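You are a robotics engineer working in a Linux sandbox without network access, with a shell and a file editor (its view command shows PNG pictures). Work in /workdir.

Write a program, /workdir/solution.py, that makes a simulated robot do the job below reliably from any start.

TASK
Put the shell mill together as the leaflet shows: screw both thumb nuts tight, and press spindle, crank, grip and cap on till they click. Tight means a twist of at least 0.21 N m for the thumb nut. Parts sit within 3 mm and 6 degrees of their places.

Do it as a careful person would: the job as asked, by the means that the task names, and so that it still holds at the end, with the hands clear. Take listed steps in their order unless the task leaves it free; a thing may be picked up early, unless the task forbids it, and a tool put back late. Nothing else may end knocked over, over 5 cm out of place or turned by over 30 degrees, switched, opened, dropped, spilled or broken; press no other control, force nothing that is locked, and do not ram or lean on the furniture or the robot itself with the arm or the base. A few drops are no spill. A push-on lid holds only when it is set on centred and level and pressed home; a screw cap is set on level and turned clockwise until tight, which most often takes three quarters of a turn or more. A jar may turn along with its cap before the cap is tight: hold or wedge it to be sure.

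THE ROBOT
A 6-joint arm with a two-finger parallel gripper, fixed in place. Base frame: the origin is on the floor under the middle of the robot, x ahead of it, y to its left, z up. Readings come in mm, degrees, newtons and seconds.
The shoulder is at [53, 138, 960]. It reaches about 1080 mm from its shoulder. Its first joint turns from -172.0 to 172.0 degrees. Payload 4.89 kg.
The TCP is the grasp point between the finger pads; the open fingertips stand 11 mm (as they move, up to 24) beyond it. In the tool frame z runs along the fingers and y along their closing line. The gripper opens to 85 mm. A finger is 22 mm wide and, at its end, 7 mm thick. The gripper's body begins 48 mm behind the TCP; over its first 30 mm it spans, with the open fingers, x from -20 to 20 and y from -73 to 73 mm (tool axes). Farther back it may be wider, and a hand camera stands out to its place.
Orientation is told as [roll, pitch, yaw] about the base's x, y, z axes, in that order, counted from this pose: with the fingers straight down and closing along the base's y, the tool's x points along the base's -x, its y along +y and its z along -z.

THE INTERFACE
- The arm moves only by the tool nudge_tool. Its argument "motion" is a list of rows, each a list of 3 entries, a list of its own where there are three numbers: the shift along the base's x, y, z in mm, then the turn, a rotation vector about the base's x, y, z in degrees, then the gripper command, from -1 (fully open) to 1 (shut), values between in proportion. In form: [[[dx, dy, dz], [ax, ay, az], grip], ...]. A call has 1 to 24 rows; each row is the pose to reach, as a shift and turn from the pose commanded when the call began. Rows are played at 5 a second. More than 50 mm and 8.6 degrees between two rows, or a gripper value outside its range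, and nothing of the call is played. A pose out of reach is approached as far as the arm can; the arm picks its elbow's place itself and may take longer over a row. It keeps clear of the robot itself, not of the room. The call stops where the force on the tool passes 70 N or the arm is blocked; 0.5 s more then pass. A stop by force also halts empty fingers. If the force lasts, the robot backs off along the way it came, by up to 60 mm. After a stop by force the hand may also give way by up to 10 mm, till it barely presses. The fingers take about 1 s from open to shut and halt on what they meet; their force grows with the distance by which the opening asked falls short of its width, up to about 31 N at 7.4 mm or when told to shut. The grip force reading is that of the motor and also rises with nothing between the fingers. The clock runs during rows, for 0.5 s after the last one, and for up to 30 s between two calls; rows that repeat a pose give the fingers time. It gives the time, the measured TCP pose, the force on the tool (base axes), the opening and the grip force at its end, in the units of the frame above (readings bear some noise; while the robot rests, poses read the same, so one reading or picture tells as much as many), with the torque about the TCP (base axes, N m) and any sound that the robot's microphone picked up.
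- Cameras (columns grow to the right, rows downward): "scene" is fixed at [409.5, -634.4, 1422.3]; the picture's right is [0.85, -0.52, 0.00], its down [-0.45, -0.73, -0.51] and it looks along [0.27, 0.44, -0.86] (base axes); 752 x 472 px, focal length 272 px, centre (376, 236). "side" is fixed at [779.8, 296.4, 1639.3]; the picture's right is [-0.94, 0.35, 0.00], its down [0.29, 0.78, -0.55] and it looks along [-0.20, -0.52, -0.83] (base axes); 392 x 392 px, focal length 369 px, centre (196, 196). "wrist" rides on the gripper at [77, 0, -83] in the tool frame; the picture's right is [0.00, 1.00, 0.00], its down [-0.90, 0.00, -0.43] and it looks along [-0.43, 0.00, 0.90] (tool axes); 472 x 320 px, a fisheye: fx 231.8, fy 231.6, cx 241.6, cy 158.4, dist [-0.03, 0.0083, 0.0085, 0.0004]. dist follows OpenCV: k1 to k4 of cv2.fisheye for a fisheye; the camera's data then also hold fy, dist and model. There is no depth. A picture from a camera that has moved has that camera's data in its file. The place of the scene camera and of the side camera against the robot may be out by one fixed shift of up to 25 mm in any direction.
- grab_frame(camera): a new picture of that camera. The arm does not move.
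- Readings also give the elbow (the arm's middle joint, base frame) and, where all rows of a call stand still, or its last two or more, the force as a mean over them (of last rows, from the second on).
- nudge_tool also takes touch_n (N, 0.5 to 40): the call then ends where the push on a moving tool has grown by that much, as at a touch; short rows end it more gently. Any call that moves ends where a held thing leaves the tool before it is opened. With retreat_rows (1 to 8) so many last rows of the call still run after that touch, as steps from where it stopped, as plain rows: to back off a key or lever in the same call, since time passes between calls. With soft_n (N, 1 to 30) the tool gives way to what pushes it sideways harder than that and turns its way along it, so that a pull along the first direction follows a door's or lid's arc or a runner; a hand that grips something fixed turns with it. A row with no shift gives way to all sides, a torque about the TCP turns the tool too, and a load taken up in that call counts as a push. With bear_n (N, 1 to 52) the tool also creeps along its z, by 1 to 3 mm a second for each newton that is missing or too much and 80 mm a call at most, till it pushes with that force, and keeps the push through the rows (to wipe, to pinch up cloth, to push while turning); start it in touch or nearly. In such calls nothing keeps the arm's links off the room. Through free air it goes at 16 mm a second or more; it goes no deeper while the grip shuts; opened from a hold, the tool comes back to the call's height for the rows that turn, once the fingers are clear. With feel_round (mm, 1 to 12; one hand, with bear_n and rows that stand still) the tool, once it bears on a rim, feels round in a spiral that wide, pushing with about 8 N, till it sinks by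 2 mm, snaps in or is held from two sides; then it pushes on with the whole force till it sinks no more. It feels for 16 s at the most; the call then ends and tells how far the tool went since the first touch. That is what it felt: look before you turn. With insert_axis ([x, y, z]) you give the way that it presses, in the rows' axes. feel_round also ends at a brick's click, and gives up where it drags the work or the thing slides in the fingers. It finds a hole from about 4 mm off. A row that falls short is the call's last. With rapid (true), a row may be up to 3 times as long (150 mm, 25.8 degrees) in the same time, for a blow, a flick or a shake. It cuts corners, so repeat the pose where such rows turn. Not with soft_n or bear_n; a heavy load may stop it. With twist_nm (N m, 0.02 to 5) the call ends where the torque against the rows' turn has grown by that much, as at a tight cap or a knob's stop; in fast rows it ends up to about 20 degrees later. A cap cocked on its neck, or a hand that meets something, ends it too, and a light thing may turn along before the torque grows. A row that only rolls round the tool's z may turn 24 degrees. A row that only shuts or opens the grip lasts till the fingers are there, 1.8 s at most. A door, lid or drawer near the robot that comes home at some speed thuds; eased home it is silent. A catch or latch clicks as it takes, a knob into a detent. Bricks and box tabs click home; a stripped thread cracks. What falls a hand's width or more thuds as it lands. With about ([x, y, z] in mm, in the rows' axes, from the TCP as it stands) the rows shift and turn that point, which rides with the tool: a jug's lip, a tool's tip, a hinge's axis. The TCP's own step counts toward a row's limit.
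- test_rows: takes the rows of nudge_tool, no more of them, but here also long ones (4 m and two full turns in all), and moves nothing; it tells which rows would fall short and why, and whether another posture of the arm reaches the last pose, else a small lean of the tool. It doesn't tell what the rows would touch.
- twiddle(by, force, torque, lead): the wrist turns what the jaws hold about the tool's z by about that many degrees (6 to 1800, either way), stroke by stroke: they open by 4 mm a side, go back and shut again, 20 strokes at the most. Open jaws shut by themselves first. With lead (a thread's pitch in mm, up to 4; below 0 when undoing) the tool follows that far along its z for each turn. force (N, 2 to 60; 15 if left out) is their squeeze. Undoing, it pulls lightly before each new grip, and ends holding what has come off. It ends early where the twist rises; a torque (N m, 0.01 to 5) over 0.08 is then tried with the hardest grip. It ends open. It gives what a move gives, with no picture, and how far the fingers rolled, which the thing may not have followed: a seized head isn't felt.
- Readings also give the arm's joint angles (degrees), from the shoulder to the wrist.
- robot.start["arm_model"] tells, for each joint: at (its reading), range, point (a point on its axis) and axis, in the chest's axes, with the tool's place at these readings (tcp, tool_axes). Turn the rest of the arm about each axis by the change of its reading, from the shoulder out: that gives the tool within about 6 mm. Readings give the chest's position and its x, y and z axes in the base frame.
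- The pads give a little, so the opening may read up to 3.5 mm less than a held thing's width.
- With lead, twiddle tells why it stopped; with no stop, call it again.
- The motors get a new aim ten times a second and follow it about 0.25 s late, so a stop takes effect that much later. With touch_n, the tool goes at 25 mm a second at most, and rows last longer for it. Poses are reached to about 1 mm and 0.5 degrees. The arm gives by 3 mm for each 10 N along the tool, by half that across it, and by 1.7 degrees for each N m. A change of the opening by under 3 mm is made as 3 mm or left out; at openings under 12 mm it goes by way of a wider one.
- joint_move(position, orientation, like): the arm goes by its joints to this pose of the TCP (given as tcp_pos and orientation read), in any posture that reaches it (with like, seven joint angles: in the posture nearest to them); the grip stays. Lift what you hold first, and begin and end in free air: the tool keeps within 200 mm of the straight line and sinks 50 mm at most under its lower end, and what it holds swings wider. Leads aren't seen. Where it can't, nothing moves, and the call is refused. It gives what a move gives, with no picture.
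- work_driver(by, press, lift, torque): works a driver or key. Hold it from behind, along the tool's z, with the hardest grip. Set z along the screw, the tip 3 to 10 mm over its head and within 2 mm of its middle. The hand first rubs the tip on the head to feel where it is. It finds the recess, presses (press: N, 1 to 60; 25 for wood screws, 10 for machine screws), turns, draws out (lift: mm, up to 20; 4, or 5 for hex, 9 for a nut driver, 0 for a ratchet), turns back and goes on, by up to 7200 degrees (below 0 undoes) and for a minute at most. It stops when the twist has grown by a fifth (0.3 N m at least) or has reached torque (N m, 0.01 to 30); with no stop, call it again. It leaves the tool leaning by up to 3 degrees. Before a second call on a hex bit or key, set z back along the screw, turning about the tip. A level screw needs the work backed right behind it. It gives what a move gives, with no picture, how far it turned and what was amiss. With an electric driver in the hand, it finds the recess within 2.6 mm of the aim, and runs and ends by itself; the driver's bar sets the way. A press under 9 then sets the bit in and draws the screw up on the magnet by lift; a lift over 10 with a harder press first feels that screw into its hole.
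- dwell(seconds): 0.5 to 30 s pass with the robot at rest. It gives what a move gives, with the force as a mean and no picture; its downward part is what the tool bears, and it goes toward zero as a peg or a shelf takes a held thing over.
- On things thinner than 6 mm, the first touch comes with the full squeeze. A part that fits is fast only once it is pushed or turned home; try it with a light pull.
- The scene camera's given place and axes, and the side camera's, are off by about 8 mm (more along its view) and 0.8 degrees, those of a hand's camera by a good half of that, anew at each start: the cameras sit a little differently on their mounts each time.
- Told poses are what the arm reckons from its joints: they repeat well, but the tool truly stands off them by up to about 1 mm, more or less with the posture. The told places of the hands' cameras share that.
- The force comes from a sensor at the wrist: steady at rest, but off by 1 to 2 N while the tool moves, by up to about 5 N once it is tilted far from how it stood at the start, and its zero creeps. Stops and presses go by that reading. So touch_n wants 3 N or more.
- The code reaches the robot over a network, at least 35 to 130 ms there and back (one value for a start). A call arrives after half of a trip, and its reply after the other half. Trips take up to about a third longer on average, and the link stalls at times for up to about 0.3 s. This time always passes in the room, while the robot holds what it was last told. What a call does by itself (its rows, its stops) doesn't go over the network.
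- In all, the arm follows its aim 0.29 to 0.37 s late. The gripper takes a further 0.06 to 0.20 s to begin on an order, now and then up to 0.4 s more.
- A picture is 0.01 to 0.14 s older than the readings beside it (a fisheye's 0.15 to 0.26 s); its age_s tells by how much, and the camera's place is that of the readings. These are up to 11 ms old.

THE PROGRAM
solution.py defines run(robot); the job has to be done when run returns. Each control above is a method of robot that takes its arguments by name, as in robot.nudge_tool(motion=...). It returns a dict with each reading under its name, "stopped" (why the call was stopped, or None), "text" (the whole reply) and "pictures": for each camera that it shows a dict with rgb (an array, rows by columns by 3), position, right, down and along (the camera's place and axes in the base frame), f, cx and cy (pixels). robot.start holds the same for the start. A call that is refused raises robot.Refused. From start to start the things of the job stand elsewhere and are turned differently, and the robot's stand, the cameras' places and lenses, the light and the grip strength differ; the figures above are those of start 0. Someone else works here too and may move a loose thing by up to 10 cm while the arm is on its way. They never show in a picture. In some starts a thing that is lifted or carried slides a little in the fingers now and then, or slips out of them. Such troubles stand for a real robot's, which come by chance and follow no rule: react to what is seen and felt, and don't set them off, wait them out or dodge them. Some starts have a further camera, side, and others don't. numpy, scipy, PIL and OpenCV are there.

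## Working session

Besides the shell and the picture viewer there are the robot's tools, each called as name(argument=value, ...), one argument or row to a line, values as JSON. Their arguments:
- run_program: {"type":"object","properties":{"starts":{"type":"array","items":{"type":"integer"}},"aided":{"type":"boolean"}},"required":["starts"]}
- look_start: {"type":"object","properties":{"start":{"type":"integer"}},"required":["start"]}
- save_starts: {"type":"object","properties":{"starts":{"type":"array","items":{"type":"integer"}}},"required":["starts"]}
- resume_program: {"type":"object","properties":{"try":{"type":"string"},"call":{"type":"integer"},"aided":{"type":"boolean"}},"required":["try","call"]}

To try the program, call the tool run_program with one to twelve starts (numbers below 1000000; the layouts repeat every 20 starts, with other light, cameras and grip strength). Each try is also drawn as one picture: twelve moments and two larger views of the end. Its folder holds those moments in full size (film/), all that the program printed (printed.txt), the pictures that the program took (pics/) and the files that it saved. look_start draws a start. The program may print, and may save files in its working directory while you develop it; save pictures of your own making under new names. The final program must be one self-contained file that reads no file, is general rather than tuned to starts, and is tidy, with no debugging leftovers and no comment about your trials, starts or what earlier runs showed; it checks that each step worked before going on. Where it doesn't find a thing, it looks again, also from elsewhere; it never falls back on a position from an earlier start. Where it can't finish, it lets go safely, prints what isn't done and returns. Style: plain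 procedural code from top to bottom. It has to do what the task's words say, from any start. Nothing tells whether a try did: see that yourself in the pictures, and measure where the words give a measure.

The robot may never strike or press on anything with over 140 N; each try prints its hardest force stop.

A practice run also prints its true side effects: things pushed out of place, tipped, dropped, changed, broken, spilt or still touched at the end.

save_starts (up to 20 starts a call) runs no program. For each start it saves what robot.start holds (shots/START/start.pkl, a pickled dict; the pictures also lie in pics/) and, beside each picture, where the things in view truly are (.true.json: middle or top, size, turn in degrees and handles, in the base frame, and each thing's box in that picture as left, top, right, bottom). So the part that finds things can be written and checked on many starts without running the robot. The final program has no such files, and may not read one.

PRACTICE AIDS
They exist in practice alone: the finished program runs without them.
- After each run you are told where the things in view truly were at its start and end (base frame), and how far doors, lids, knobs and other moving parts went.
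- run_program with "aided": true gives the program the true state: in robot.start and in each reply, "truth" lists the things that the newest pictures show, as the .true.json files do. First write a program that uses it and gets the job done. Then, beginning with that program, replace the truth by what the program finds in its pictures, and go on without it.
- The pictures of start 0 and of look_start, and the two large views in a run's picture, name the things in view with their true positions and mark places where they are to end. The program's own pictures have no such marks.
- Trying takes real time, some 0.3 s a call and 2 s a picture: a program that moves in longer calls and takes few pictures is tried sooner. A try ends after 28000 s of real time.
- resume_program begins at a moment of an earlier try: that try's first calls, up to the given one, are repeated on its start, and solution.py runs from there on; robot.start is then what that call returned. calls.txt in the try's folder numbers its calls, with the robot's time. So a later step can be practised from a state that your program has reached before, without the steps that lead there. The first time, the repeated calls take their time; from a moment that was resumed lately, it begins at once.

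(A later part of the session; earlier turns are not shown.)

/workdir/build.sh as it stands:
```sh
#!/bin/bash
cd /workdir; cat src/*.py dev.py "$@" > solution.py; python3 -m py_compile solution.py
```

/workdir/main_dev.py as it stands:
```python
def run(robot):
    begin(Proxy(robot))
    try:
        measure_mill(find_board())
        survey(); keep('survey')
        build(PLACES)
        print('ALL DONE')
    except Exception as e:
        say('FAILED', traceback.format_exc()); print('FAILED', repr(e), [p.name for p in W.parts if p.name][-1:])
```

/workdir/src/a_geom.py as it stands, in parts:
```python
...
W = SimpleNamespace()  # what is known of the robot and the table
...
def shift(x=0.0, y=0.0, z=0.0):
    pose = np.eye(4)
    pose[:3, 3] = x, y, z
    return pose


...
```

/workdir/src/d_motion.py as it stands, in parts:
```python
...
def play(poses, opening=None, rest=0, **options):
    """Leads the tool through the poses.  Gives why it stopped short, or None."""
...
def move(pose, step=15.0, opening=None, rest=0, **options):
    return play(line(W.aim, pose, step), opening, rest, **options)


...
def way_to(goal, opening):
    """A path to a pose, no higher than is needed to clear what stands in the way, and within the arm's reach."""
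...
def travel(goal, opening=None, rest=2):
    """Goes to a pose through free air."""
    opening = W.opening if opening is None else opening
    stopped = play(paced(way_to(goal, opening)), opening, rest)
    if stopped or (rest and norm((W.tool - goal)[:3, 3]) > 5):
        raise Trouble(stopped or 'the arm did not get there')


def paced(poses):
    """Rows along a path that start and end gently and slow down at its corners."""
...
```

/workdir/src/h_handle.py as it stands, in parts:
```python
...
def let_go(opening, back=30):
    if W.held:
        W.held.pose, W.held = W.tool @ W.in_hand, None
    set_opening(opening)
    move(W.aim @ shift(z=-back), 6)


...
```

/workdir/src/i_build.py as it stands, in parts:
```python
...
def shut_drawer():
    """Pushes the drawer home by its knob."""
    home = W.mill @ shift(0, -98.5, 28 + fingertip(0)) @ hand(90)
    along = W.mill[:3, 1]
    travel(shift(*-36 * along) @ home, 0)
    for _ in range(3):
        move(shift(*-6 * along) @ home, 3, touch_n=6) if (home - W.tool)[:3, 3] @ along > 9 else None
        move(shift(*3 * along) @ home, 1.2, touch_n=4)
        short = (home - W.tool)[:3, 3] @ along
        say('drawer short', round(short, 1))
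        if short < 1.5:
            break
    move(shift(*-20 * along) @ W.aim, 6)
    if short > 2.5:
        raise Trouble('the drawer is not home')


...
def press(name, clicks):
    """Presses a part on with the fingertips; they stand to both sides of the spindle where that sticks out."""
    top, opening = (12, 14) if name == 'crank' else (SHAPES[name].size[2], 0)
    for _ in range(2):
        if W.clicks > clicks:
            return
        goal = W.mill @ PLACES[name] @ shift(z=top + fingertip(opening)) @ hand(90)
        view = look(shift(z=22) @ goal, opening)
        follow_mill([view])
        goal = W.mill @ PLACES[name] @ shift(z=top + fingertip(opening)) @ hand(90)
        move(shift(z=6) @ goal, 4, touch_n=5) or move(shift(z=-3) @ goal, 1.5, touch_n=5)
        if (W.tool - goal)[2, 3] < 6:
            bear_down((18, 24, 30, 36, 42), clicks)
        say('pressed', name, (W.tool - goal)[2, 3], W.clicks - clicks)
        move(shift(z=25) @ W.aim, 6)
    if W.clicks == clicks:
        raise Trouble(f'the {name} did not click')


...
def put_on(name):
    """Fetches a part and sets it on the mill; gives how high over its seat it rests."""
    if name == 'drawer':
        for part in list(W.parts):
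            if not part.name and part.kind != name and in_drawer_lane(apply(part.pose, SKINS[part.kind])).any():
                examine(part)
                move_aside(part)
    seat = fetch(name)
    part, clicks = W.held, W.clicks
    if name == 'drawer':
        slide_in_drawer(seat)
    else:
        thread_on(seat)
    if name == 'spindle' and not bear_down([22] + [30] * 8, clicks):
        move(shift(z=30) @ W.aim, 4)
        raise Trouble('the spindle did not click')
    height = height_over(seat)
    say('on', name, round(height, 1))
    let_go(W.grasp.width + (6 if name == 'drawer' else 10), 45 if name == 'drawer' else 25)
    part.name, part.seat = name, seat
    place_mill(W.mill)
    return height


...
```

```bash
cd /workdir && cat > lg.sh <<'EOF'
#!/bin/bash
# lg.sh run[_startS] from to [width]
f=$(ls -d /workdir/runs/$(printf %03d ${1%%_*})_start${1#*_} 2>/dev/null || ls -d /workdir/runs/$(printf %03d ${1%%_*})_* | head -1)
awk -v a=$2 -v b=$3 '$1 ~ /^[0-9]+$/ {n=$1} n>=a && n<=b' $f/log.txt | grep -v grab_frame | sed 's/nudge_tool //; s/{} //; s/the force on the tool changed by as much as was asked/TOUCH/; s/; the commanded pose now lies on the row.s line, as far along as the tool got//; s/  */ /g' | cut -c1-${4:-260}
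EOF
./lg.sh 20_12 0 100 230
```

```text
1 17 t 5.4 p [ -90. -117.7 343.6] F [0.2 0.2 0.1] T [0.04, -0.03, -0.02] w 85.2 0.0 
3 10 t 8.3 p [ 59.4 -138.9 381.8] F [ 0.4 -0.2 -0.8] T [-0.02, -0.06, 0.01] w 85.2 0.0 
 # board [ 520.48 -361.88 746.8 ] -134.85247827270416 0.7575854890725928 0.7379756375833725
5 19 t 14.3 p [ 10.8 -0.4 231.1] F [ 0.2 -0.4 0.3] T [-0.01, -0.06, 0.0] w 85.2 0.0 
7 11 t 17.3 p [ 55.9 -32.4 214.4] F [ 0.5 0.6 -0.6] T [0.11, -0.02, 0.03] w 85.2 0.0 
9 14 t 21.0 p [ -1.1 -75.3 208.1] F [ 0.6 -0.1 -0.6] T [0.03, -0.07, 0.04] w 85.2 0.1 
11 14 t 24.7 p [-57.4 -32.9 214.3] F [-0. -0.8 -0.1] T [-0.08, -0.06, 0.03] w 85.2 0.0 
13 11 t 27.8 p [-12.9 -0. 231.3] F [-0.1 -0.4 -0.6] T [-0.02, -0.03, -0.01] w 85.2 0.2 
15 18 t 32.4 p [ -1.2 33.5 227.5] F [-0.9 0.5 0.8] T [-0.04, 0.08, 0.02] w 85.2 0.2 
 # cal 0.7346609927271187 [ 2. -3. 3.9] ax [-0. 0.] tilt 0.0 yaw -0.1 [-4.39 -1.9 -3.18] [0.02 0.18 0.14] [ 0.68 -0.66 0.03]
 # site [0.6 0.6 0. ] ax [ 0. -0.] tilt 0.0 yaw -0.1
17 19 t 37.4 p [-403.1 -50.4 227.3] F [0.3 0.4 0. ] T [0.08, 0.02, 0.0] w 85.2 0.0 
19 9 t 40.1 p [-273.2 -50.2 227.1] F [-0.2 0.2 0. ] T [0.01, 0.06, -0.01] w 85.2 0.1 
21 9 t 42.8 p [-143.4 -49.8 226.4] F [-0.4 0.1 0.1] T [-0.02, 0.06, 0.0] w 85.2 0.1 
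23 9 t 45.5 p [-13.4 -49.4 227.3] F [-0.4 0.4 -0.2] T [0.01, 0.07, 0.0] w 85.2 0.0 
25 9 t 48.1 p [117.2 -49.8 226.6] F [-0.3 -0.1 -0. ] T [-0.02, 0.03, -0.01] w 85.2 0.0 
27 9 t 50.9 p [247.1 -49.9 227.2] F [-0.4 -0.2 -0.2] T [-0.06, 0.01, -0.02] w 85.2 0.0 
29 9 t 53.5 p [377. -49.5 226.6] F [-0.6 -0.1 0.2] T [-0.07, 0.04, 0.0] w 85.2 0.0 
 # mill [0.6 0.4 0. ] ax [0. 0.] tilt 0.0 yaw -0.0 0.76
 # found drawer [-332.1 -147.9 0.1] ax [ 0.4 -0.1] tilt 0.4 yaw 98.2 144
 # found hopper [145.1 55.5 -0.1] ax [0.4 0.2] tilt 0.4 yaw -0.2 90
 # found bar [338.1 73.3 -0.3] ax [ 0.2 -0.4] tilt 0.4 yaw 130.7 143
 # found crank [ 115.2 -135.1 -0.1] ax [-0. 2.8] tilt 2.8 yaw -0.0 109
 # found nut [315.1 -62.8 -0.1] ax [2.8 0.1] tilt 2.8 yaw 18.7 30
 # found nut [ 198. -177. -1.1] ax [-3.6 -4.7] tilt 5.9 yaw 9.9 26
 # found holder [-139.7 40.6 -0.1] ax [0.4 0.6] tilt 0.7 yaw 90.1 58
 # found grip [234.2 3.4 10.9] ax [ 47.3 -41.1] tilt 80.4 yaw -21.5 48
 # found spacer [245.1 67.1 0.2] ax [-0.5 0.3] tilt 0.6 yaw -2.9 42
 # found cap [-283. 121.9 -9.7] ax [-0. 0.9] tilt 0.9 yaw 3.1 28
 # found ring [-273. -39.5 0.1] ax [0.3 0.8] tilt 0.9 yaw 0.9 67
 # found cone [-389. 40.2 -9.9] ax [ 0.4 -0.4] tilt 0.6 yaw 2.9 39
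 # found spring [-300.2 29.4 -0.1] ax [-7.3 -8.4] tilt 11.2 yaw 1.7 17
31 23 t 88.8 p [-303.5 -126.6 140.3] F [-0.3 1. -0.2] T [0.08, 0.06, 0.05] w 85.2 0.0 
33 12 t 92.1 p [-353.7 -177.9 139.9] F [ 0.2 -0.1 -0. ] T [0.03, -0.03, -0.01] w 85.2 0.1 
 # examine drawer [-331.7 -147.6 -0. ] ax [ 0. -0.] tilt 0.0 yaw 98.2 [0.65 0.73] gap -0.0 TRUTH-off [ 0.6 -0.6 -0.7] tilt 0 
 # take drawer [ 0. -40. 50.] 0 0 hand tilt 0 24 0
35 11 t 96.1 p [-292. -141.6 107.8] F [-0.2 -0.1 0.3] T [-0.02, 0.04, -0.02] w 24.5 0.1 
 # still there 0.74 [ 0.13 -0.04 0.11]
37 8 {'touch_n': 8} t 98.5 p [-292.1 -141.3 69.9] F [ 0.1 0.4 -0.1] T [0.06, 0.02, -0.01] w 24.5 0.1 
38 4 {'touch_n': 6} t 100.0 p [-292. -141.3 62.4] F [ 0.1 -0.1 -0.1] T [0.0, 0.0, 0.0] w 24.5 0.0 
39 3 t 101.8 p [-292. -141.2 62.4] F [ 0. -0. 0.6] T [-0.02, 0.02, -0.01] w 8.1 33.7 
 # in hand drawer [-0.4 -0.1 -0.4] [-0.3 0.2 -0.1] 0.7 TRUTH-off [ 0.6 -0.6 -0.7] tilt 0
41 8 t 104.2 p [-291.8 -141.7 102.5] F [-0.3 0.4 -1.8] T [0.0, 0.1, -0.02] w 8.1 33.5 
42 22 t 109.3 p [ 1.4 -175.6 85.9] F [-0.1 -0.1 -0.4] T [0.02, 0.02, 0.0] w 8.1 33.9 
 # in hand drawer [-0.7 -0.1 -0.1] [-0.3 0.2 -0.2] 0.7 TRUTH-off [-0.2 -1.2 -0.8] tilt 0
 # slid 0.5 0.2 0.7 0.7
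 # mill [0.9 1.4 0. ] ax [0. 0.] tilt 0.0 yaw -0.2 0.8
44 5 {'touch_n': 6} t 111.2 p [ 0.5 -174.1 76. ] F [-0.1 -0.2 -1.1] T [0.0, 0.02, 0.01] w 8.1 33.4 
45 24 {'touch_n': 6} t 116.7 p [ 0.2 -84.4 75.5] F [ 0.1 -0.4 -1.3] T [0.0, -0.02, 0.0] w 8.1 33.9 
46 3 {'touch_n': 3} t 118.2 p [ 0.2 -84.4 72.3] F [-0.6 -0.4 0.2] T [-0.09, -0.02, 0.0] w 8.1 34.0 stopped in row 3: TOUCH
 # on drawer -0.2
47 3 t 119.8 p [ 0.2 -84.4 72.3] F [-0.2 -0.2 0.5] T [-0.03, 0.0, 0.0] w 14.3 0.1 
48 8 t 122.1 p [ 0.2 -84.4 117.3] F [-0.1 0.1 -0.8] T [0.01, 0.03, -0.02] w 14.3 0.1 
49 17 t 126.2 p [ 0.5 -132.5 52. ] F [-0.3 0.1 0.3] T [-0.01, 0.04, -0.01] w 0.0 25.3 
50 11 {'touch_n': 6} t 129.1 p [ 0.5 -103. 52.3] F [ 0.4 -0.6 0.2] T [-0.02, -0.07, -0.01] w 0.0 25.4 
51 8 {'touch_n': 4} t 131.1 p [ 0.8 -98.2 52.4] F [-0.3 -0.6 0.4] T [-0.02, 0.02, 0.0] w 0.0 25.4 stopped in row 7: TOUCH
 # drawer short 1.1
52 4 t 132.6 p [ 0.3 -118. 52.5] F [-0.1 0.9 -0.2] T [0.1, 0.1, -0.01] w 0.0 25.4 
53 9 t 135.2 p [ -3.4 -78.6 176.7] F [ 0.6 -0.4 -0.5] T [0.0, -0.09, 0.01] w 0.0 24.8 
 # mill [0.6 1.2 0. ] ax [ 0. -0.] tilt 0.0 yaw -0.0 0.76
 # check drawer 0.65 2.2 0.5 TRUTH-off [-0.9 -1.6 -0.7] tilt 0 
 # DONE drawer 
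55 10 t 138.2 p [-121.9 3.3 192.2] F [ 0.9 0.4 -0.6] T [0.12, -0.08, 0.02] w 0.0 25.3 
57 14 t 141.9 p [-97.8 37.7 192.6] F [ 0.2 -0.2 -0.3] T [0.02, -0.05, -0.01] w 0.0 25.4 
 # examine spindle [-139.4 40.7 -0. ] ax [-0. 0.1] tilt 0.1 yaw 90.0 [0.87 0.93] gap -0.0 TRUTH-off [ 0.6 -1.3 -0.7] tilt 0 
 # take spindle [ 0. 0. 120.] 0 0 hand tilt 0 26 2.4
59 18 t 148.1 p [-139.3 41.8 177.5] F [0. 0.1 0.7] T [0.02, 0.01, 0.01] w 26.0 0.1 
 # still there 0.85 [ 0.13 -0.47 -0. ]
61 8 {'touch_n': 8} t 150.4 p [-139.3 41.8 140.4] F [-0.1 -0.1 1. ] T [-0.01, -0.01, 0.01] w 26.0 0.0 
62 4 {'touch_n': 6} t 151.9 p [-139.3 41.6 132.2] F [0.1 0.4 0.7] T [0.04, 0.03, -0.01] w 26.0 0.0 
63 3 t 153.6 p [-139.3 41.5 132.3] F [0. 0.1 0.6] T [0.0, -0.01, 0.0] w 9.9 33.7 
 # in hand spindle [ 0.7 -0. 0.5] [0. 2.5 0. ] 0.67 TRUTH-off [ 0.6 -1.3 -0.7] tilt 0
65 8 t 155.9 p [-139.4 41.3 172.4] F [-0.2 -0.1 -1.5] T [-0.01, 0.01, -0.02] w 9.9 33.3 
66 16 t 159.9 p [ 0.2 2.2 222.6] F [-0.2 0.2 -0.8] T [0.0, 0.04, 0.0] w 9.9 34.1 
 # in hand spindle [ 2.2 -0.3 0.4] [ 0.5 3.7 -0. ] 0.73 TRUTH-off [ 0.2 -0.7 -0.4] tilt 0
 # slid 1.5 1.3 0.67 0.73
 # mill [0.7 0.5 0. ] ax [0. 0.] tilt 0.0 yaw 0.1 0.74
68 7 {'touch_n': 6} t 162.1 p [ -0.3 1.8 211.8] F [-0.1 0.2 -0.4] T [0.01, 0.03, 0.0] w 9.9 34.1 
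69 10 {'touch_n': 5} t 164.8 p [ -0.1 1.6 200.1] F [-0.4 -0.1 -0. ] T [-0.06, 0.04, -0.01] w 9.9 34.1 
 # sink False 4.0 [-0.62 -0.17 0.28]
70 6 {'touch_n': 5} t 166.1 p [ 0. 1.7 198.5] F [-0.4 -0.1 0.8] T [-0.05, 0.06, 0.0] w 9.9 34.5 stopped in row 4: TOUCH
 # sink True 2.4 [-0.55 -0.32 1.24]
71 5 {'touch_n': 5} t 167.6 p [ 0. 1.7 198.5] F [-0.1 0.1 0.8] T [-0.01, 0.0, -0.01] w 9.9 34.3 stopped in row 4: TOUCH
 # sink True 2.4 [-0.19 -0.11 1.24]
72 4 {'bear_n': 22, 'insert_axis': [0, 0, -1]} t 169.0 p [ 0.1 2. 197.2] F [-1.3 -3.4 21.2] T [0.09, 0.22, 0.02] w 9.9 34.2 heard: snap
 # on spindle 1.1
73 3 t 171.1 p [ 0.7 2.6 197.2] F [-0.1 -0.3 0.5] T [-0.01, 0.0, 0.0] w 20.1 0.1 
74 5 t 172.8 p [ 0.2 1.5 213.3] F [-0.1 0.1 -0.3] T [0.01, 0.01, -0.03] w 20.1 0.2 
75 11 t 175.8 p [ -3.6 -37.2 214.1] F [ 0.8 -0.2 -0.4] T [0.03, -0.07, 0.05] w 20.1 0.0 
 # FAILED Traceback (most recent call last):
 File "solution.py", line 1604, in run
 build(PLACES)
 ~~~~~^^^^^^^^
 File "solution.py", line 1542, in build
 do_step(name)
 ~~~~~~~^^^^^^
 File "solution.py", line 1527, in do_step
 if not in_place(name):
 ~~~~~~~~^^^^^^
 File "solution.py", line 1488, in in_place
 views.append(look(viewpoint(apply(part.pose, shape.middle), 200, pitch, views, part)))
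 ~~~~^^^^^^^^^^^^^^^^^^^^^^^^^^^^^^^^^^^^^^^^^^^^^^^^^^^^^^^^^^^^^^^^^^^^
 File "solution.py", line 584, in look
 travel(pose, opening, rest=3)
 ~~~~~~^^^^^^^^^^^^^^^^^^^^^^^
 File "solution.py", line 556, in travel
 raise Trouble(stopped or 'the arm did not get there')
<run_path>.Trouble: the arm did not get there
```

```bash
cd /workdir && grep -h -A4 "bear_n" runs/018_*/log.txt runs/019_*/log.txt runs/00[7-9]_*/log.txt | grep -v grab | sed 's/nudge_tool //; s/{} //; s/  */ /g' | cut -c1-200 | head -60; ./lg.sh 20_7 66 100 200 | head -20
```

```text
285 6 {'bear_n': 10} t 783.6 p [ -0. 0.6 220.8] F [-0.9 -3. 11.4] T [-0.08, 0.03, 0.01] w 13.9 0.1 
 # bear 10 1.34036484691228 False
286 6 {'bear_n': 15} t 785.5 p [ -0. 0.6 220.7] F [-1.1 -3.7 16. ] T [-0.03, 0.1, 0.02] w 13.9 0.1 
 # bear 15 1.2403648469122572 False
287 6 {'bear_n': 20} t 787.3 p [ -0. 0.6 220.6] F [-1.3 -5.1 20.4] T [-0.05, 0.07, 0.01] w 13.9 0.5 
 # bear 20 1.1403648469122345 False
288 6 {'bear_n': 26} t 789.2 p [ -0.2 0.3 219.8] F [-1.3 -5.3 25.2] T [0.09, 0.16, 0.02] w 13.9 0.6 heard: snap
 # bear 26 0.34036484691228 True
289 7 t 791.2 p [ -0.1 0.3 238.7] F [-0.6 -0.3 0.1] T [-0.08, 0.03, -0.01] w 13.9 0.0 
 # [('drawer', [0.3, -25.3, 34.0], 0, -134.0), ('cone', [0.3, -1.3, 102.0], 0, 112.0), ('ring', [-0.4, -0.6, 100.0], 0, -15.0), ('hopper', [-0.4, -2.0, 126.0], 1, 143.0), ('bar', [-0.4, -0.6, 154.0], 
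--
319 6 {'bear_n': 10} t 837.4 p [ 0.9 -0.5 236.3] F [-0.6 -2.1 8.6] T [-0.06, 0.04, 0.0] w 0.0 24.5 
 # bear 10 -0.0046463071847711035 False
320 6 {'bear_n': 15} t 839.2 p [ 1.1 -0.5 236.2] F [-0.6 -3. 13.8] T [-0.01, 0.03, -0.02] w 0.0 24.2 
 # bear 15 -0.10464630718479384 False
321 6 {'bear_n': 20} t 841.1 p [ 1.2 -0.6 236.1] F [-0.4 -1.6 17.5] T [-0.07, 0.01, 0.01] w 0.0 23.9 
 # bear 20 -0.20464630718481658 False
322 6 {'bear_n': 26} t 842.9 p [ 1.3 -0.4 236.1] F [-1.3 -4.5 25.2] T [0.0, 0.1, 0.01] w 0.0 23.4 
 # bear 26 -0.20464630718481658 False
323 6 {'bear_n': 32} t 844.8 p [ 1.4 -0.5 236. ] F [-0.4 -3.5 30.9] T [-0.01, -0.02, 0.01] w 0.0 24.5 
 # bear 32 -0.3046463071848393 False
324 6 {'bear_n': 40} t 846.6 p [ 1.4 -0.2 236. ] F [-0.7 -4.1 39.2] T [0.02, 0.07, 0.03] w 0.0 23.7 
 # bear 40 -0.3046463071848393 False
325 7 t 848.7 p [ 0.9 -0.2 247.4] F [-0.6 -0.4 -0.1] T [-0.11, 0.01, -0.01] w 0.0 27.4 
 # [('drawer', [0.3, -25.3, 34.0], 0, -134.0), ('cone', [-0.4, -0.6, 102.0], 0, 112.0), ('ring', [-0.4, -0.6, 100.0], 0, -15.0), ('hopper', [-0.4, -2.0, 126.0], 1, 143.0), ('bar', [-0.4, -0.6, 154.0],
--
359 6 {'bear_n': 10} t 906.0 p [ 92.2 0.4 260.2] F [-0.5 -1.5 11.6] T [-0.01, 0.02, 0.0] w 0.0 23.8 
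 # bear 10 0.8657967743824884 False
360 6 {'bear_n': 15} t 907.9 p [ 92.3 0.2 260.1] F [-0.4 -0.6 14.1] T [-0.05, -0.03, 0.01] w 0.0 23.9 
 # bear 15 0.7657967743824656 False
361 6 {'bear_n': 20} t 909.8 p [ 92.2 0. 259.2] F [-0.9 -1.1 20.4] T [-0.03, 0.04, -0.01] w 0.0 23.9 heard: snap
 # bear 20 -0.13420322561751163 True
362 7 t 911.8 p [ 92.1 -0.1 280.2] F [-0.6 -1.1 -0.3] T [-0.16, -0.03, -0.02] w 0.0 24.8 
 # [('drawer', [0.3, -25.3, 34.0], 0, -135.0), ('cone', [-0.4, -0.6, 102.0], 0, 112.0), ('ring', [-0.4, -0.6, 100.0], 0, -15.0), ('hopper', [-0.4, -2.0, 126.0], 1, 143.0), ('bar', [-0.4, -0.6, 154.0],
--
52 12 {'bear_n': 32, 'insert_axis': [0, 0, -1]} t 102.1 p [ 0.3 0.8 184. ] F [-0.1 -0.8 19.2] T [-0.06, -0.07, 0.02] w 9.6 33.5 
 # pressed -13.041522270894603 [-0.81 1.15 20.59]
 # in hand spindle [ 0.03 0.11 -0.09] [-0.03 1.15 0. ] 0.57 pose [-0.1 1.1 51.2] ax [0. 0.6] tilt 0.6 yaw -15.0 [('spindle', [-0.2, 1.4, 147.0], 3, -150.0)]
54 3 t 104.5 p [ 0.3 0.6 184.1] F [ 0.3 -0.1 0.1] T [0.0, -0.03, 0.0] w 19.5 0.1 
--
247 12 {'bear_n': 32, 'insert_axis': [0, 0, -1]} t 631.1 p [ 28.7 1. 208.7] F [ 1.9 -3.5 30.5] T [0.0, 0.17, -0.05] w 13.9 33.7 
 # pressed -1.8296597198003504 [-3.11 0.55 24.77]
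 # in hand crank [ 0.63 1.04 -0.81] [ 0.75 -0.31 -1.17] 0.39 pose [ 0.3 1.4 182. ] ax [-0.2 -0.1] tilt 0.3 yaw 1.1 [('crank', [47.9, 0.0, 193.0], 13, -135.0)]
249 3 t 633.2 p [ 28.9 1.8 208.3] F [-0.1 -0.4 0.6] T [-0.04, -0.02, 0.0] w 23.9 0.0 
--
269 12 {'bear_n': 32, 'insert_axis': [0, 0, -1]} t 669.9 p [ -0.6 -2.5 222.7] F [-1.6 -2.8 30.6] T [-0.05, 0.07, 0.01] w 19.2 33.8 
 # pressed -3.8249684582188657 [ 0.05 3.41 25.71]
 # in hand cap [2.19 0.01 0.62] [-0.01 0.09 -0. ] 0.21 pose [ -0.3 -0.9 190.6] ax [-0.3 -0.6] tilt 0.7 yaw -75.0 [('cap', [-0.2, -2.8, 207.0], 2, 156.0)]
271 3 t 672.9 p [ -0.4 -1.2 225. ] F [-0.7 -0.4 -0.1] T [-0.11, 0.04, -0.02] w 30.1 0.0 heard: thud, thud
--
53 12 {'bear_n': 32, 'insert_axis': [0, 0, -1]} t 102.6 p [ -0.3 1.6 177. ] F [-0.1 0.8 20.1] T [0.04, 0.07, 0.04] w 9.9 33.8 heard: snap
 # pressed -19.681625893783632 [-1.48 1.48 20.1 ]
 # in hand spindle [ 1.19 0.07 -0.06] [0.11 1.12 0.01] 0.47 pose [ 0.5 0.7 44.3] ax [-0.3 0.3] tilt 0.4 yaw -15.0 [('spindle', [0.5, -0.7, 135.0], 0, -143.0)]
55 3 t 105.3 p [ -0.1 1.7 177. ] F [-0.2 0.1 0.4] T [-0.01, 0.03, 0.01] w 19.5 0.0 
 # in hand spindle [-0.2 -0.1 -0.4] [ 0.4 -0.5 -0. ] 0.76 TRUTH-off [ 1. -0.7 -0.1] tilt 0
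67 8 t 152.4 p [-138.7 41.9 172.8] F [-0.3 -0. -1.2] T [-0.03, 0.04, -0.01] w 10.0 40.6 
68 16 t 156.4 p [ 0.3 2.1 223.8] F [-0. 0.1 -0.6] T [0.01, 0.02, 0.02] w 10.0 41.1 
 # in hand spindle [ 2.8 -0.1 0.9] [0.7 3.5 0. ] 0.63 TRUTH-off [ 0.4 -0.2 -0.4] tilt 1
 # slid 3.3 3.9 0.76 0.63
 # mill [0.7 0.3 0. ] ax [0. 0.] tilt 0.0 yaw 0.0 0.73
70 7 {'touch_n': 6} t 158.7 p [ 0.1 0.8 212.7] F [-0.3 -0.1 -0.3] T [-0.05, 0.03, 0.01] w 10.0 41.0 
71 11 {'touch_n': 5} t 161.7 p [ 0.5 1.2 200.5] F [-0.3 -0. -0.3] T [-0.05, 0.05, 0.01] w 10.0 40.7 
 # sink False 4.0 [ 0.32 0.1 -0.07]
72 6 {'touch_n': 5} t 163.4 p [ 0.4 1.2 198.8] F [-0.6 -0.1 0.8] T [-0.08, 0.07, 0.01] w 10.0 40.6 stopped in row 5: TOUCH
 # sink True 2.3 [-0.21 0.02 1.15]
73 5 {'touch_n': 5} t 164.8 p [ 0.4 1.2 198.8] F [-0.5 0.1 0.8] T [-0.09, 0.06, 0.01] w 10.0 40.8 stopped in row 4: TOUCH
 # sink True 2.3 [-0.06 0.16 1.15]
74 4 {'bear_n': 22, 'insert_axis': [0, 0, -1]} t 166.3 p [ 0.8 2.2 197.7] F [-0.8 0.1 20.1] T [0.03, 0.16, 0.0] w 10.0 40.4 heard: snap
 # on spindle 1.2
75 3 t 168.9 p [ 0.7 2.3 197.7] F [-0.2 0.2 0.3] T [0.0, 0.05, 0.01] w 19.9 0.1 
76 5 t 170.7 p [ 0.2 0.9 213.4] F [ 0.2 -0.4 -0. ] T [0.0, -0.06, 0.0] w 19.9 0.0 
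77 10 t 173.6 p [ -1. -42.1 215.2] F [-0.2 -1.1 0.1] T [-0.12, -0.06, 0.01] w 19.9 0.0 
 # FAILED Traceback (most recent call last):
 File "solution.py", line 1604, in run
```

```bash
cd /workdir && python3 - <<'EOF'
import re
def sub(f,a,b,n=1):
    s=open(f).read(); assert s.count(a)>=1,(f,a); open(f,'w').write(s.replace(a,b) if n==0 else s.replace(a,b,n))
sub('src/d_motion.py',"""    stopped = play(paced(way_to(goal, opening)), opening, rest)
""","""    stopped = play(paced(way_to(goal, opening)), opening, rest)
    if not stopped and rest and 1.5 < norm((W.tool - goal)[:3, 3]) < 15:
        stopped = move(goal, 4, rest=rest, touch_n=6)
""")
sub('src/h_handle.py',"    move(W.aim @ shift(z=-back), 6)","    move(W.aim @ shift(z=-back), 6, rest=1)")
sub('src/i_build.py',"        move(shift(z=25) @ W.aim, 6)","        move(shift(z=35) @ W.aim, 6, rest=1)")
sub('src/i_build.py',"        move(shift(z=30) @ W.aim, 4)\n","        move(shift(z=40) @ W.aim, 4, rest=1)\n")
sub('src/i_build.py',"""        move(shift(*-6 * along) @ home, 3, touch_n=6) if (home - W.tool)[:3, 3] @ along > 9 else None
""","""        if (home - W.tool)[:3, 3] @ along > 9:
            move(shift(*-6 * along) @ home, 3, touch_n=6)
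""")
sub('src/i_build.py',"45 if name == 'drawer' else 25)","45 if name == 'drawer' else 30)")
EOF
cat > sub.py <<'EOF'
def sub(f,a,b,n=1):
    f='/workdir/src/'+[x for x in __import__('os').listdir('/workdir/src') if x.startswith(f)][0] if '.' not in f else f
    s=open(f).read(); assert s.count(a)==1 or (n==0 and s.count(a)),(f,a,s.count(a)); open(f,'w').write(s.replace(a,b))
EOF
./build.sh main_dev.py
```

```text
(no output)
```

run_program(
  starts=[12,7,1],
  aided=true,
)

```text
start 12: the program ran to its end; ended at 1017 s after 352 calls; force stops 0; side effects: none; picture: runs/021_start12/film.png
truly, at the start (base frame, mm): mill drawer middle [646.0, -21.0, 775.0], turned -37.0 degrees; coil spring middle [749.0, -168.0, 756.0], turned 151.0 degrees; cone burr middle [819.0, -113.0, 754.0], turned 76.0 degrees; ring burr middle [681.0, -139.0, 761.0], turned 4.0 degrees; red hopper middle [453.0, -502.0, 773.0], turned -153.0 degrees; bridge bar middle [329.0, -651.0, 755.0], turned 176.0 degrees; blue spacer middle [390.0, -581.0, 762.0], turned -127.0 degrees; mill spindle middle [643.0, -290.0, 821.0], turned -135.0 degrees; thumb nut middle [251.0, -374.0, 757.0], turned 150.0 degrees; thumb nut middle [248.0, -540.0, 757.0], turned -102.0 degrees; crank arm middle [307.0, -379.0, 765.0], turned -135.0 degrees; crank grip middle [333.0, -530.0, 764.0], turned -67.0 degrees; spindle cap middle [802.0, -246.0, 749.0], turned 163.0 degrees; straining cloth middle [261.0, -828.0, 760.0], its own corners [[277.0, -764.0, 741.0], [195.0, -824.0, 741.0], [221.0, -900.0, 741.0], [370.0, -802.0, 741.0]], 29% lying open; mill box middle [516.0, -361.0, 839.0], turned -135.0 degrees; white board middle [481.0, -325.0, 759.0], turned -135.0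 degrees
truly, at the end (base frame, mm): mill drawer middle [500.0, -343.0, 785.0], turned -135.0 degrees; coil spring middle [517.0, -361.0, 833.0], turned -177.0 degrees; cone burr middle [516.0, -360.0, 853.0], turned 112.0 degrees; ring burr middle [516.0, -360.0, 851.0], turned 19.0 degrees; red hopper middle [516.0, -359.0, 877.0], turned 145.0 degrees; bridge bar middle [517.0, -361.0, 905.0], turned -135.0 degrees; blue spacer middle [516.0, -360.0, 922.0], turned -103.0 degrees; mill spindle middle [516.0, -361.0, 886.0], turned -135.0 degrees; thumb nut middle [553.0, -324.0, 917.0], turned -28.0 degrees; thumb nut middle [479.0, -397.0, 918.0], turned -83.0 degrees; crank arm middle [484.0, -393.0, 949.0], turned -135.0 degrees; crank grip middle [451.0, -426.0, 966.0], turned -75.0 degrees; spindle cap middle [516.0, -360.0, 956.0], turned 143.0 degrees; mill box middle [516.0, -361.0, 839.0], turned -135.0 degrees; white board middle [481.0, -325.0, 759.0], turned -135.0 degrees
ALL DONE

start 7: the program ran to its end; ended at 434 s after 196 calls; force stops 0; side effects: none; picture: runs/021_start7/film.png
truly, at the start (base frame, mm): mill drawer middle [671.0, -39.0, 775.0], turned -20.0 degrees; coil spring middle [794.0, -207.0, 756.0], turned -147.0 degrees; cone burr middle [756.0, -173.0, 764.0], turned -56.0 degrees; ring burr middle [513.0, -131.0, 761.0], turned 132.0 degrees; red hopper middle [424.0, -488.0, 773.0], turned -135.0 degrees; bridge bar middle [321.0, -659.0, 751.0], turned -40.0 degrees; blue spacer middle [242.0, -479.0, 762.0], turned -115.0 degrees; mill spindle middle [643.0, -290.0, 821.0], turned -135.0 degrees; thumb nut middle [368.0, -574.0, 757.0], turned -5.0 degrees; thumb nut middle [344.0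, -519.0, 757.0], turned 117.0 degrees; crank arm middle [310.0, -405.0, 761.0], turned 30.0 degrees; crank grip middle [146.0, -455.0, 760.0], turned 99.0 degrees; spindle cap middle [727.0, -205.0, 758.0], turned 40.0 degrees; mill box middle [516.0, -361.0, 839.0], turned -135.0 degrees; straining cloth middle [260.0, -828.0, 760.0], its own corners [[277.0, -764.0, 741.0], [195.0, -824.0, 741.0], [221.0, -900.0, 741.0], [370.0, -802.0, 741.0]], 29% lying open
truly, at the end (base frame, mm): mill drawer middle [500.0, -343.0, 785.0], turned -135.0 degrees; coil spring middle [516.0, -361.0, 833.0], turned 81.0 degrees; cone burr middle [516.0, -361.0, 853.0], turned -157.0 degrees; ring burr middle [516.0, -361.0, 851.0], turned 113.0 degrees; red hopper middle [516.0, -361.0, 877.0], turned 152.0 degrees; bridge bar middle [321.0, -659.0, 751.0], turned -40.0 degrees; blue spacer middle [242.0, -479.0, 762.0], turned -115.0 degrees; mill spindle middle [516.0, -361.0, 886.0], turned -135.0 degrees; thumb nut middle [368.0, -574.0, 757.0], turned -5.0 degrees; thumb nut middle [344.0, -519.0, 757.0], turned 117.0 degrees; crank arm middle [310.0, -405.0, 761.0], turned 30.0 degrees; crank grip middle [146.0, -455.0, 760.0], turned 100.0 degrees; spindle cap middle [727.0, -205.0, 758.0], turned 40.0 degrees; straining cloth middle [260.0, -828.0, 760.0], its own corners [[277.0, -764.0, 741.0], [195.0, -824.0, 741.0], [221.0, -900.0, 741.0], [370.0, -802.0, 741.0]], 29% lying open; mill box middle [516.0, -361.0, 839.0], turned -135.0 degrees; white board middle [481.0, -325.0, 759.0], turned -135.0 degrees
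FAILED Trouble('the fingers have no room at the bar') ['spring']

start 1: the program ran to its end; ended at 786 s after 288 calls; force stops 0; side effects: none; picture: runs/021_start1/film.png
truly, at the start (base frame, mm): mill drawer middle [661.0, -111.0, 772.0], turned -23.0 degrees; coil spring middle [378.0, -187.0, 756.0], turned 75.0 degrees; cone burr middle [438.0, -174.0, 764.0], turned -63.0 degrees; ring burr middle [496.0, -55.0, 761.0], turned -95.0 degrees; red hopper middle [298.0, -576.0, 773.0], turned 70.0 degrees; bridge bar middle [240.0, -474.0, 755.0], turned -135.0 degrees; blue spacer middle [158.0, -661.0, 749.0], turned 132.0 degrees; mill spindle middle [537.0, -325.0, 821.0], turned -135.0 degrees; thumb nut middle [144.0, -634.0, 747.0], turned 51.0 degrees; thumb nut middle [188.0, -557.0, 757.0], turned -152.0 degrees; crank arm middle [156.0, -373.0, 756.0], turned -86.0 degrees; crank grip middle [110.0, -568.0, 764.0], turned 140.0 degrees; spindle cap middle [360.0, -282.0, 758.0], turned 74.0 degrees; mill box middle [410.0, -396.0, 839.0], turned -135.0 degrees; shell mill leaflet middle [607.0, -591.0, 873.0], turned -138.0 degrees; white board middle [375.0, -361.0, 759.0], turned -135.0 degrees
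truly, at the end (base frame, mm): mill drawer middle [393.0, -379.0, 785.0], turned -135.0 degrees; coil spring middle [410.0, -395.0, 833.0], turned 92.0 degrees; cone burr middle [410.0, -396.0, 853.0], turned -67.0 degrees; ring burr middle [411.0, -396.0, 851.0], turned -111.0 degrees; red hopper middle [411.0, -395.0, 877.0], turned 13.0 degrees; bridge bar middle [411.0, -395.0, 905.0], turned -135.0 degrees; blue spacer middle [158.0, -661.0, 749.0], turned 132.0 degrees; mill spindle middle [410.0, -396.0, 886.0], turned -135.0 degrees; thumb nut middle [144.0, -634.0, 747.0], turned 51.0 degrees; thumb nut middle [447.0, -359.0, 917.0], turned 54.0 degrees; crank arm middle [155.0, -373.0, 756.0], turned -86.0 degrees; crank grip middle [113.0, -562.0, 764.0], turned 74.0 degrees; spindle cap middle [475.0, -237.0, 758.0], turned 88.0 degrees; straining cloth middle [154.0, -863.0, 760.0], its own corners [[171.0, -800.0, 741.0], [89.0, -860.0, 741.0], [114.0, -935.0, 741.0], [264.0, -837.0, 741.0]], 29% lying open; mill box middle [410.0, -396.0, 839.0], turned -135.0 degrees; white board middle [375.0, -361.0, 759.0], turned -135.0 degrees
FAILED Trouble('the fingers have no room at the nut') ['cone']
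```

```bash
cd /workdir; grep -h "^   #" runs/021_start12/log.txt | grep -v "# found\|# sink False\|# mill\|still there" | cut -c1-190 | sed 's/  */ /g'
```

```text
 # board [ 520.48 -361.89 746.87] -134.8573504258466 0.7586248684232025 0.7374000647778362
 # cal 0.7302612517022493 [ 1.9 -3. 3.9] ax [-0. 0.] tilt 0.0 yaw -0.1 [-4.21 -2. -3.33] [-0.02 0.14 0.15] [ 0.68 -0.67 0.01]
 # site [0.1 0.6 0. ] ax [ 0. -0.] tilt 0.0 yaw -0.0
 # KEEP survey sim 52.6 real 141 {'nudge_tool': 63, 'grab_frame': 33} cpu 34
 # examine drawer [-332. -147.9 0. ] ax [ 0. -0.] tilt 0.0 yaw 98.3 [0.66 0.73] gap -0.0 TRUTH-off [ 0.5 -0.6 -0.8] tilt 0 
 # take drawer [ 0. -40. 50.] 0 0 hand tilt 0 24 0
 # in hand drawer [-0.4 0. -0.3] [-0.2 0.2 -0. ] 0.73 TRUTH-off [ 0.3 -1.2 -0.8] tilt 0
 # in hand drawer [-0.5 -0.2 -0.1] [-0.1 0.2 -0. ] 0.67 TRUTH-off [ 0.2 -1.6 -0.9] tilt 0
 # slid 0.2 0.1 0.73 0.67
 # on drawer 0.1
 # drawer short 1.3
 # check drawer 0.64 2.9 1.3 TRUTH-off [-1.1 -1.9 -0.8] tilt 0 
 # KEEP drawer sim 133.7 real 268 {'nudge_tool': 174, 'grab_frame': 46} cpu 36
 # DONE drawer 
 # examine spindle [-139. 40.6 0. ] ax [-0.4 0. ] tilt 0.4 yaw 89.7 [0.89 0.9 ] gap -0.0 TRUTH-off [ 0.3 -1.2 -0.8] tilt 0 
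 # take spindle [ 0. 0. 120.] 0 0 hand tilt 0 26 2.4
 # in hand spindle [ 1. -0. 0.2] [0.3 2.5 0. ] 0.66 TRUTH-off [ 0.1 -0.5 -0.8] tilt 0
 # in hand spindle [ 2.4 -0. 0.6] [0.3 4.3 0. ] 0.71 TRUTH-off [-0.3 -1.1 -0.5] tilt 0
 # slid 1.4 1.8 0.66 0.71
 # sink True 2.4 [0.25 0.21 0.61]
 # sink True 2.4 [0.25 0.21 1.11]
 # on spindle 1.1
 # check spindle 0.69 0.9 1.1 TRUTH-off [ 0.3 -0.6 0.2] tilt 0 
 # KEEP spindle sim 174.6 real 353 {'nudge_tool': 246, 'grab_frame': 57} cpu 38
 # DONE spindle 
 # examine spring [-301.3 28.6 0. ] ax [ 0. -0.] tilt 0.0 yaw -5.5 [0.74 0.76] gap 0.0 TRUTH-off [ 0.8 -0.3 -0.8] tilt 0 
 # take spring [0. 0. 6.] 60 33 hand tilt 33 32 6.2
 # in hand spring [-2.3 -0.1 0.9] [ 0.3 -2.1 0.1] 0.71 TRUTH-off [ 0.1 -1. -0.8] tilt 0
 # in hand spring [-0.4 -0.1 -0.5] [ 0.3 -0.2 0.1] 0.74 TRUTH-off [ 0.1 -0.7 -0.1] tilt 1
 # slid 2.4 1.9 0.71 0.74
 # on spring 28.0
 # check spring 0.75 0.6 0.7 TRUTH-off [-0.1 -0.3 -0.8] tilt 0 
 # KEEP spring sim 222.3 real 417 {'nudge_tool': 301, 'grab_frame': 65} cpu 40
 # DONE spring 
 # examine cone [-389.3 39.7 -9.9] ax [ 0. -0.] tilt 0.0 yaw 5.1 [0.74 0.8 ] gap 0.1 TRUTH-off [ 0.5 -0.8 -1. ] tilt 0 
 # take cone [ 0. 0. 24.] 45 33 hand tilt 33 33 2.6
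 # in hand cone [-1.5 0.1 -0.3] [ 0.4 -0.4 0.1] 0.73 TRUTH-off [ 0.8 -1.1 -1. ] tilt 0
 # in hand cone [-1. -0.2 -0.6] [ 0.1 -0.7 0. ] 0.57 TRUTH-off [-0.2 -0.1 -0.9] tilt 0
 # slid 0.7 0.5 0.73 0.57
 # on cone -0.0
 # check cone 0.57 0.6 1.5 TRUTH-off [-0.1 -1.9 -0.9] tilt 0 
 # KEEP cone sim 271.9 real 487 {'nudge_tool': 361, 'grab_frame': 72} cpu 42
 # DONE cone 
 # examine ring [-273.2 -39.3 -0.1] ax [ 0. -0.] tilt 0.0 yaw -1.1 [0.74 0.77] gap -0.1 TRUTH-off [ 0.3 -1.1 -0.9] tilt 0 
 # take ring [ 0. 0. 11.] 75 45 hand tilt 45 64 12.8
 # in hand ring [-0.1 0.2 -0.1] [-0.3 0.7 -0.1] 0.69 TRUTH-off [ 0.1 -1.1 -0.9] tilt 0
 # in hand ring [-0.1 0.1 -0.2] [0.2 0.6 0.1] 0.82 TRUTH-off [-0. -1.7 -0.7] tilt 0
 # slid 0.1 0.6 0.69 0.82
 # sink True 10.0 [0.43 1.41 0.1 ]
 # sink True 10.0 [-0.06 0.49 -0.3 ]
 # probe [ 0.71 -0.71 0. ]
 # on ring 6.1
 # check ring 0.89 1.0 0.7 TRUTH-off [-0.3 -1.4 -1.1] tilt 0 
 # KEEP ring sim 325.1 real 564 {'nudge_tool': 426, 'grab_frame': 80} cpu 46
 # DONE ring 
 # examine hopper [145. 55.5 0.1] ax [ 0. -0.] tilt 0.0 yaw 0.9 [0.92 0.85] gap 0.1 TRUTH-off [ 0. -0.8 -0.9] tilt 0 
 # take hopper [ 35.51 -20.5 46. ] 60 28 hand tilt 28 20 0
 # in hand hopper [-1. 1.6 -3.8] [-4.3 0.3 -0.2] 0.89 TRUTH-off [0.3 1.6 2.1] tilt 4
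 # in hand hopper [-1.3 2. -3.5] [-4.3 0.4 -0.2] 0.83 TRUTH-off [2.6 0.9 1.8] tilt 4
 # slid 0.6 0.1 0.89 0.83
 # on hopper -0.4
 # check hopper 0.8 0.9 0.3 TRUTH-off [-0.2 -1.7 -0.8] tilt 0 
 # KEEP hopper sim 370.0 real 625 {'nudge_tool': 479, 'grab_frame': 87} cpu 48
 # DONE hopper 
 # examine bar [338.4 73.3 0. ] ax [ 0. -0.] tilt 0.0 yaw -49.4 [0.77 0.88] gap 0.0 TRUTH-off [-0.3 -1. -0.8] tilt 0 
 # take bar [-30. 0. 10.] 180 0 hand tilt 0 38 0.5
 # in hand bar [-0.6 0.2 -0.9] [-0.2 0.1 -0.1] 0.74 TRUTH-off [-0.3 -1. -0.8] tilt 0
 # in hand bar [-0.6 0.2 -0.8] [-0. -0. 0.1] 0.71 TRUTH-off [-0.1 -0.5 -0.7] tilt 0
 # slid 0.1 0.2 0.74 0.71
 # sink True 0.6 [0.66 0.15 2.02]
 # sink True 0.6 [ 0.13 -0.7 6.63]
 # on bar 0.6
 # check bar 0.8 2.2 0.5 TRUTH-off [-0.1 -0.3 -0.8] tilt 0 
 # KEEP bar sim 415.2 real 687 {'nudge_tool': 532, 'grab_frame': 94} cpu 50
 # DONE bar 
 # examine nut [ 196.9 -177.5 -0. ] ax [ 0. -0.] tilt 0.0 yaw 14.0 [0.75 0.83] gap -0.0 TRUTH-off [ 0.2 -1.2 -1.1] tilt 0 
 # take nut [0. 0. 9.4] 45 0 hand tilt 0 43.4 0.2
 # in hand nut [-0.1 0.1 -0.4] [ 0.4 0.9 -0. ] 0.8 TRUTH-off [-0.1 -1. -1.1] tilt 0
 # in hand nut [-0.5 0.1 0.1] [0.5 1.3 0. ] 0.8 TRUTH-off [-0.2 -0.9 -0.8] tilt 0
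 # slid 0.6 0.3 0.8 0.8
 # sink True 8.0 [0.15 0.09 0.08]
 # sink True 8.0 [-0.28 0.23 0.68]
 # on left nut 8.0
 # tight left nut 1.0 27.3 stopped in row 4: the torque grew by the amount asked; the commanded pose is now the measured one [-0.03 0.02 -0.01] [-0.02, 0.05, 0.0]
 # check left nut 0.78 0.9 2.3 TRUTH-off [ 0.1 -0.6 -1.1] tilt 0 
 # KEEP left_nut sim 640.2 real 1141 {'nudge_tool': 598, 'grab_frame': 102, 'twiddle': 378} cpu 52
 # DONE left nut 
 # examine nut [315.7 -62.5 0. ] ax [ 0. -0.] tilt 0.0 yaw 14.9 [0.67 0.77] gap 0.0 TRUTH-off [ 1. -1. -1.1] tilt 0 
 # take nut [0. 0. 9.4] 30 0 hand tilt 0 43.4 0.2
 # in hand nut [-0.2 0.2 -0.6] [-0.9 0.7 0. ] 0.73 TRUTH-off [ 0.1 -0.2 -1.1] tilt 0
 # in hand nut [-0.5 0.2 -0.1] [-0.2 1.1 -0.1] 0.85 TRUTH-off [-0.2 -1.3 -0.9] tilt 0
 # slid 0.6 0.8 0.73 0.85
 # sink True 7.6 [0.12 0.73 0.43]
 # sink True 7.6 [-0.14 -0.38 5.26]
 # on right nut 7.6
 # tight right nut 2.7 26.7 stopped in row 4: the torque grew by the amount asked; the commanded pose is now the measured one [-0.04 0.06 -0.01] [-0.1, 0.03, -0.04]
 # check right nut 0.86 0.8 1.9 TRUTH-off [-0.1 -1.2 -0.1] tilt 0 
 # KEEP right_nut sim 831.1 real 1540 {'nudge_tool': 674, 'grab_frame': 111, 'twiddle': 689} cpu 55
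 # DONE right nut 
 # examine spacer [245. 67.5 -0. ] ax [ 0. -0.] tilt 0.0 yaw 4.5 [0.71 0.86] gap -0.0 TRUTH-off [ 0.4 -1.5 -0.4] tilt 0 
 # take spacer [ 0. 0. 11.5] 60 0 hand tilt 0 36 2.1
 # in hand spacer [-1.1 0.3 0.3] [ 0. 0.3 -0. ] 0.67 TRUTH-off [-0. -0.9 -0.4] tilt 0
 # in hand spacer [-1.6 0.2 0.7] [-0.8 0.6 -0. ] 0.65 TRUTH-off [-0.3 -1.1 -0.2] tilt 1
 # slid 0.6 0.9 0.67 0.65
 # on spacer -0.4
 # check spacer 0.85 0.4 2.1 TRUTH-off [-0.2 -1.4 -0.4] tilt 1 
 # KEEP spacer sim 871.7 real 1599 {'nudge_tool': 723, 'grab_frame': 117, 'twiddle': 689} cpu 59
 # DONE spacer 
 # examine crank [ 115.2 -134.4 0. ] ax [ 0. -0.] tilt 0.0 yaw 0.1 [0.85 0.76] gap 0.0 TRUTH-off [ 0.4 -1.1 -0.8] tilt 0 
 # take crank [28. 0. 9.] 0 0 hand tilt 0 30 0.5
 # in hand crank [-0.5 0.1 -0.4] [-0.3 -0.3 0.2] 0.71 TRUTH-off [ 0.4 -1.3 -0.8] tilt 0
 # in hand crank [-0.6 0. -0.3] [-0.6 -0.2 0.2] 0.65 TRUTH-off [ 0.5 -1.1 -1. ] tilt 0
 # slid 0.2 0.3 0.71 0.65
 # sink True 2.5 [-0.23 -0. 1.46]
 # sink True 2.5 [-0.16 -0.35 1.56]
 # on crank 2.5
 # pressed crank 0.39178421723488555 1
 # check crank 0.71 1.8 0.4 TRUTH-off [ 0.2 -0.3 0.2] tilt 0 
 # KEEP crank sim 922.8 real 1686 {'nudge_tool': 800, 'grab_frame': 126, 'twiddle': 689} cpu 61
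 # DONE crank 
 # examine grip [234.4 3.7 10.1] ax [ 47. -40.8] tilt 78.8 yaw -23.7 [0.87 0.89] gap -0.7 TRUTH-off [ 0.6 -1.1 -0.8] tilt 80 
 # take grip [ 0. 0. 29.] 180 35 hand tilt 44 45.6 4.5
 # in hand grip [ 0.9 0.1 -1.5] [-0.1 0. 0. ] 0.83 TRUTH-off [ 0.6 -1.1 -0.8] tilt 80
 # in hand grip [ 0.6 -0.1 -1.3] [-0.3 -0.3 -0. ] 0.8 TRUTH-off [-0.1 -1.1 -1.3] tilt 1
 # slid 0.5 0.4 0.83 0.8
 # sink True 2.6 [-0.92 0.65 0.86]
 # sink True 2.5 [-0.56 0.44 0.86]
 # on grip 2.5
 # pressed grip -0.12336339348144065 1
 # check grip 0.81 2.2 1.2 TRUTH-off [0.2 0.1 0.2] tilt 0 
 # KEEP grip sim 970.8 real 1772 {'nudge_tool': 874, 'grab_frame': 136, 'twiddle': 689} cpu 63
 # DONE grip 
 # examine cap [-283.1 121.9 -10.1] ax [ 0. -0.] tilt 0.0 yaw 5.8 [0.53 0.86] gap -0.1 TRUTH-off [ 0.4 -1. -0.2] tilt 0 
 # take cap [0. 0. 7.] 105 0 hand tilt 0 35.6 4.4
 # in hand cap [-1.1 0.2 0.6] [-0.1 -0.2 0. ] 0.73 TRUTH-off [ 0.4 -1. -0.2] tilt 0
 # in hand cap [-1.4 0.2 0.9] [-0.4 -1.4 0. ] 0.75 TRUTH-off [ 0.1 -1.6 -0.4] tilt 0
 # slid 0.4 1.2 0.73 0.75
 # sink True 2.3 [-0.68 -0.32 6.69]
 # on cap 2.3
 # pressed cap 1.8736979693144349 1
 # check cap 0.89 1.7 0.8 TRUTH-off [-0.1 -1. 1.7] tilt 0 
 # KEEP cap sim 1014.7 real 1849 {'nudge_tool': 939, 'grab_frame': 145, 'twiddle': 689} cpu 66
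 # DONE cap 
```

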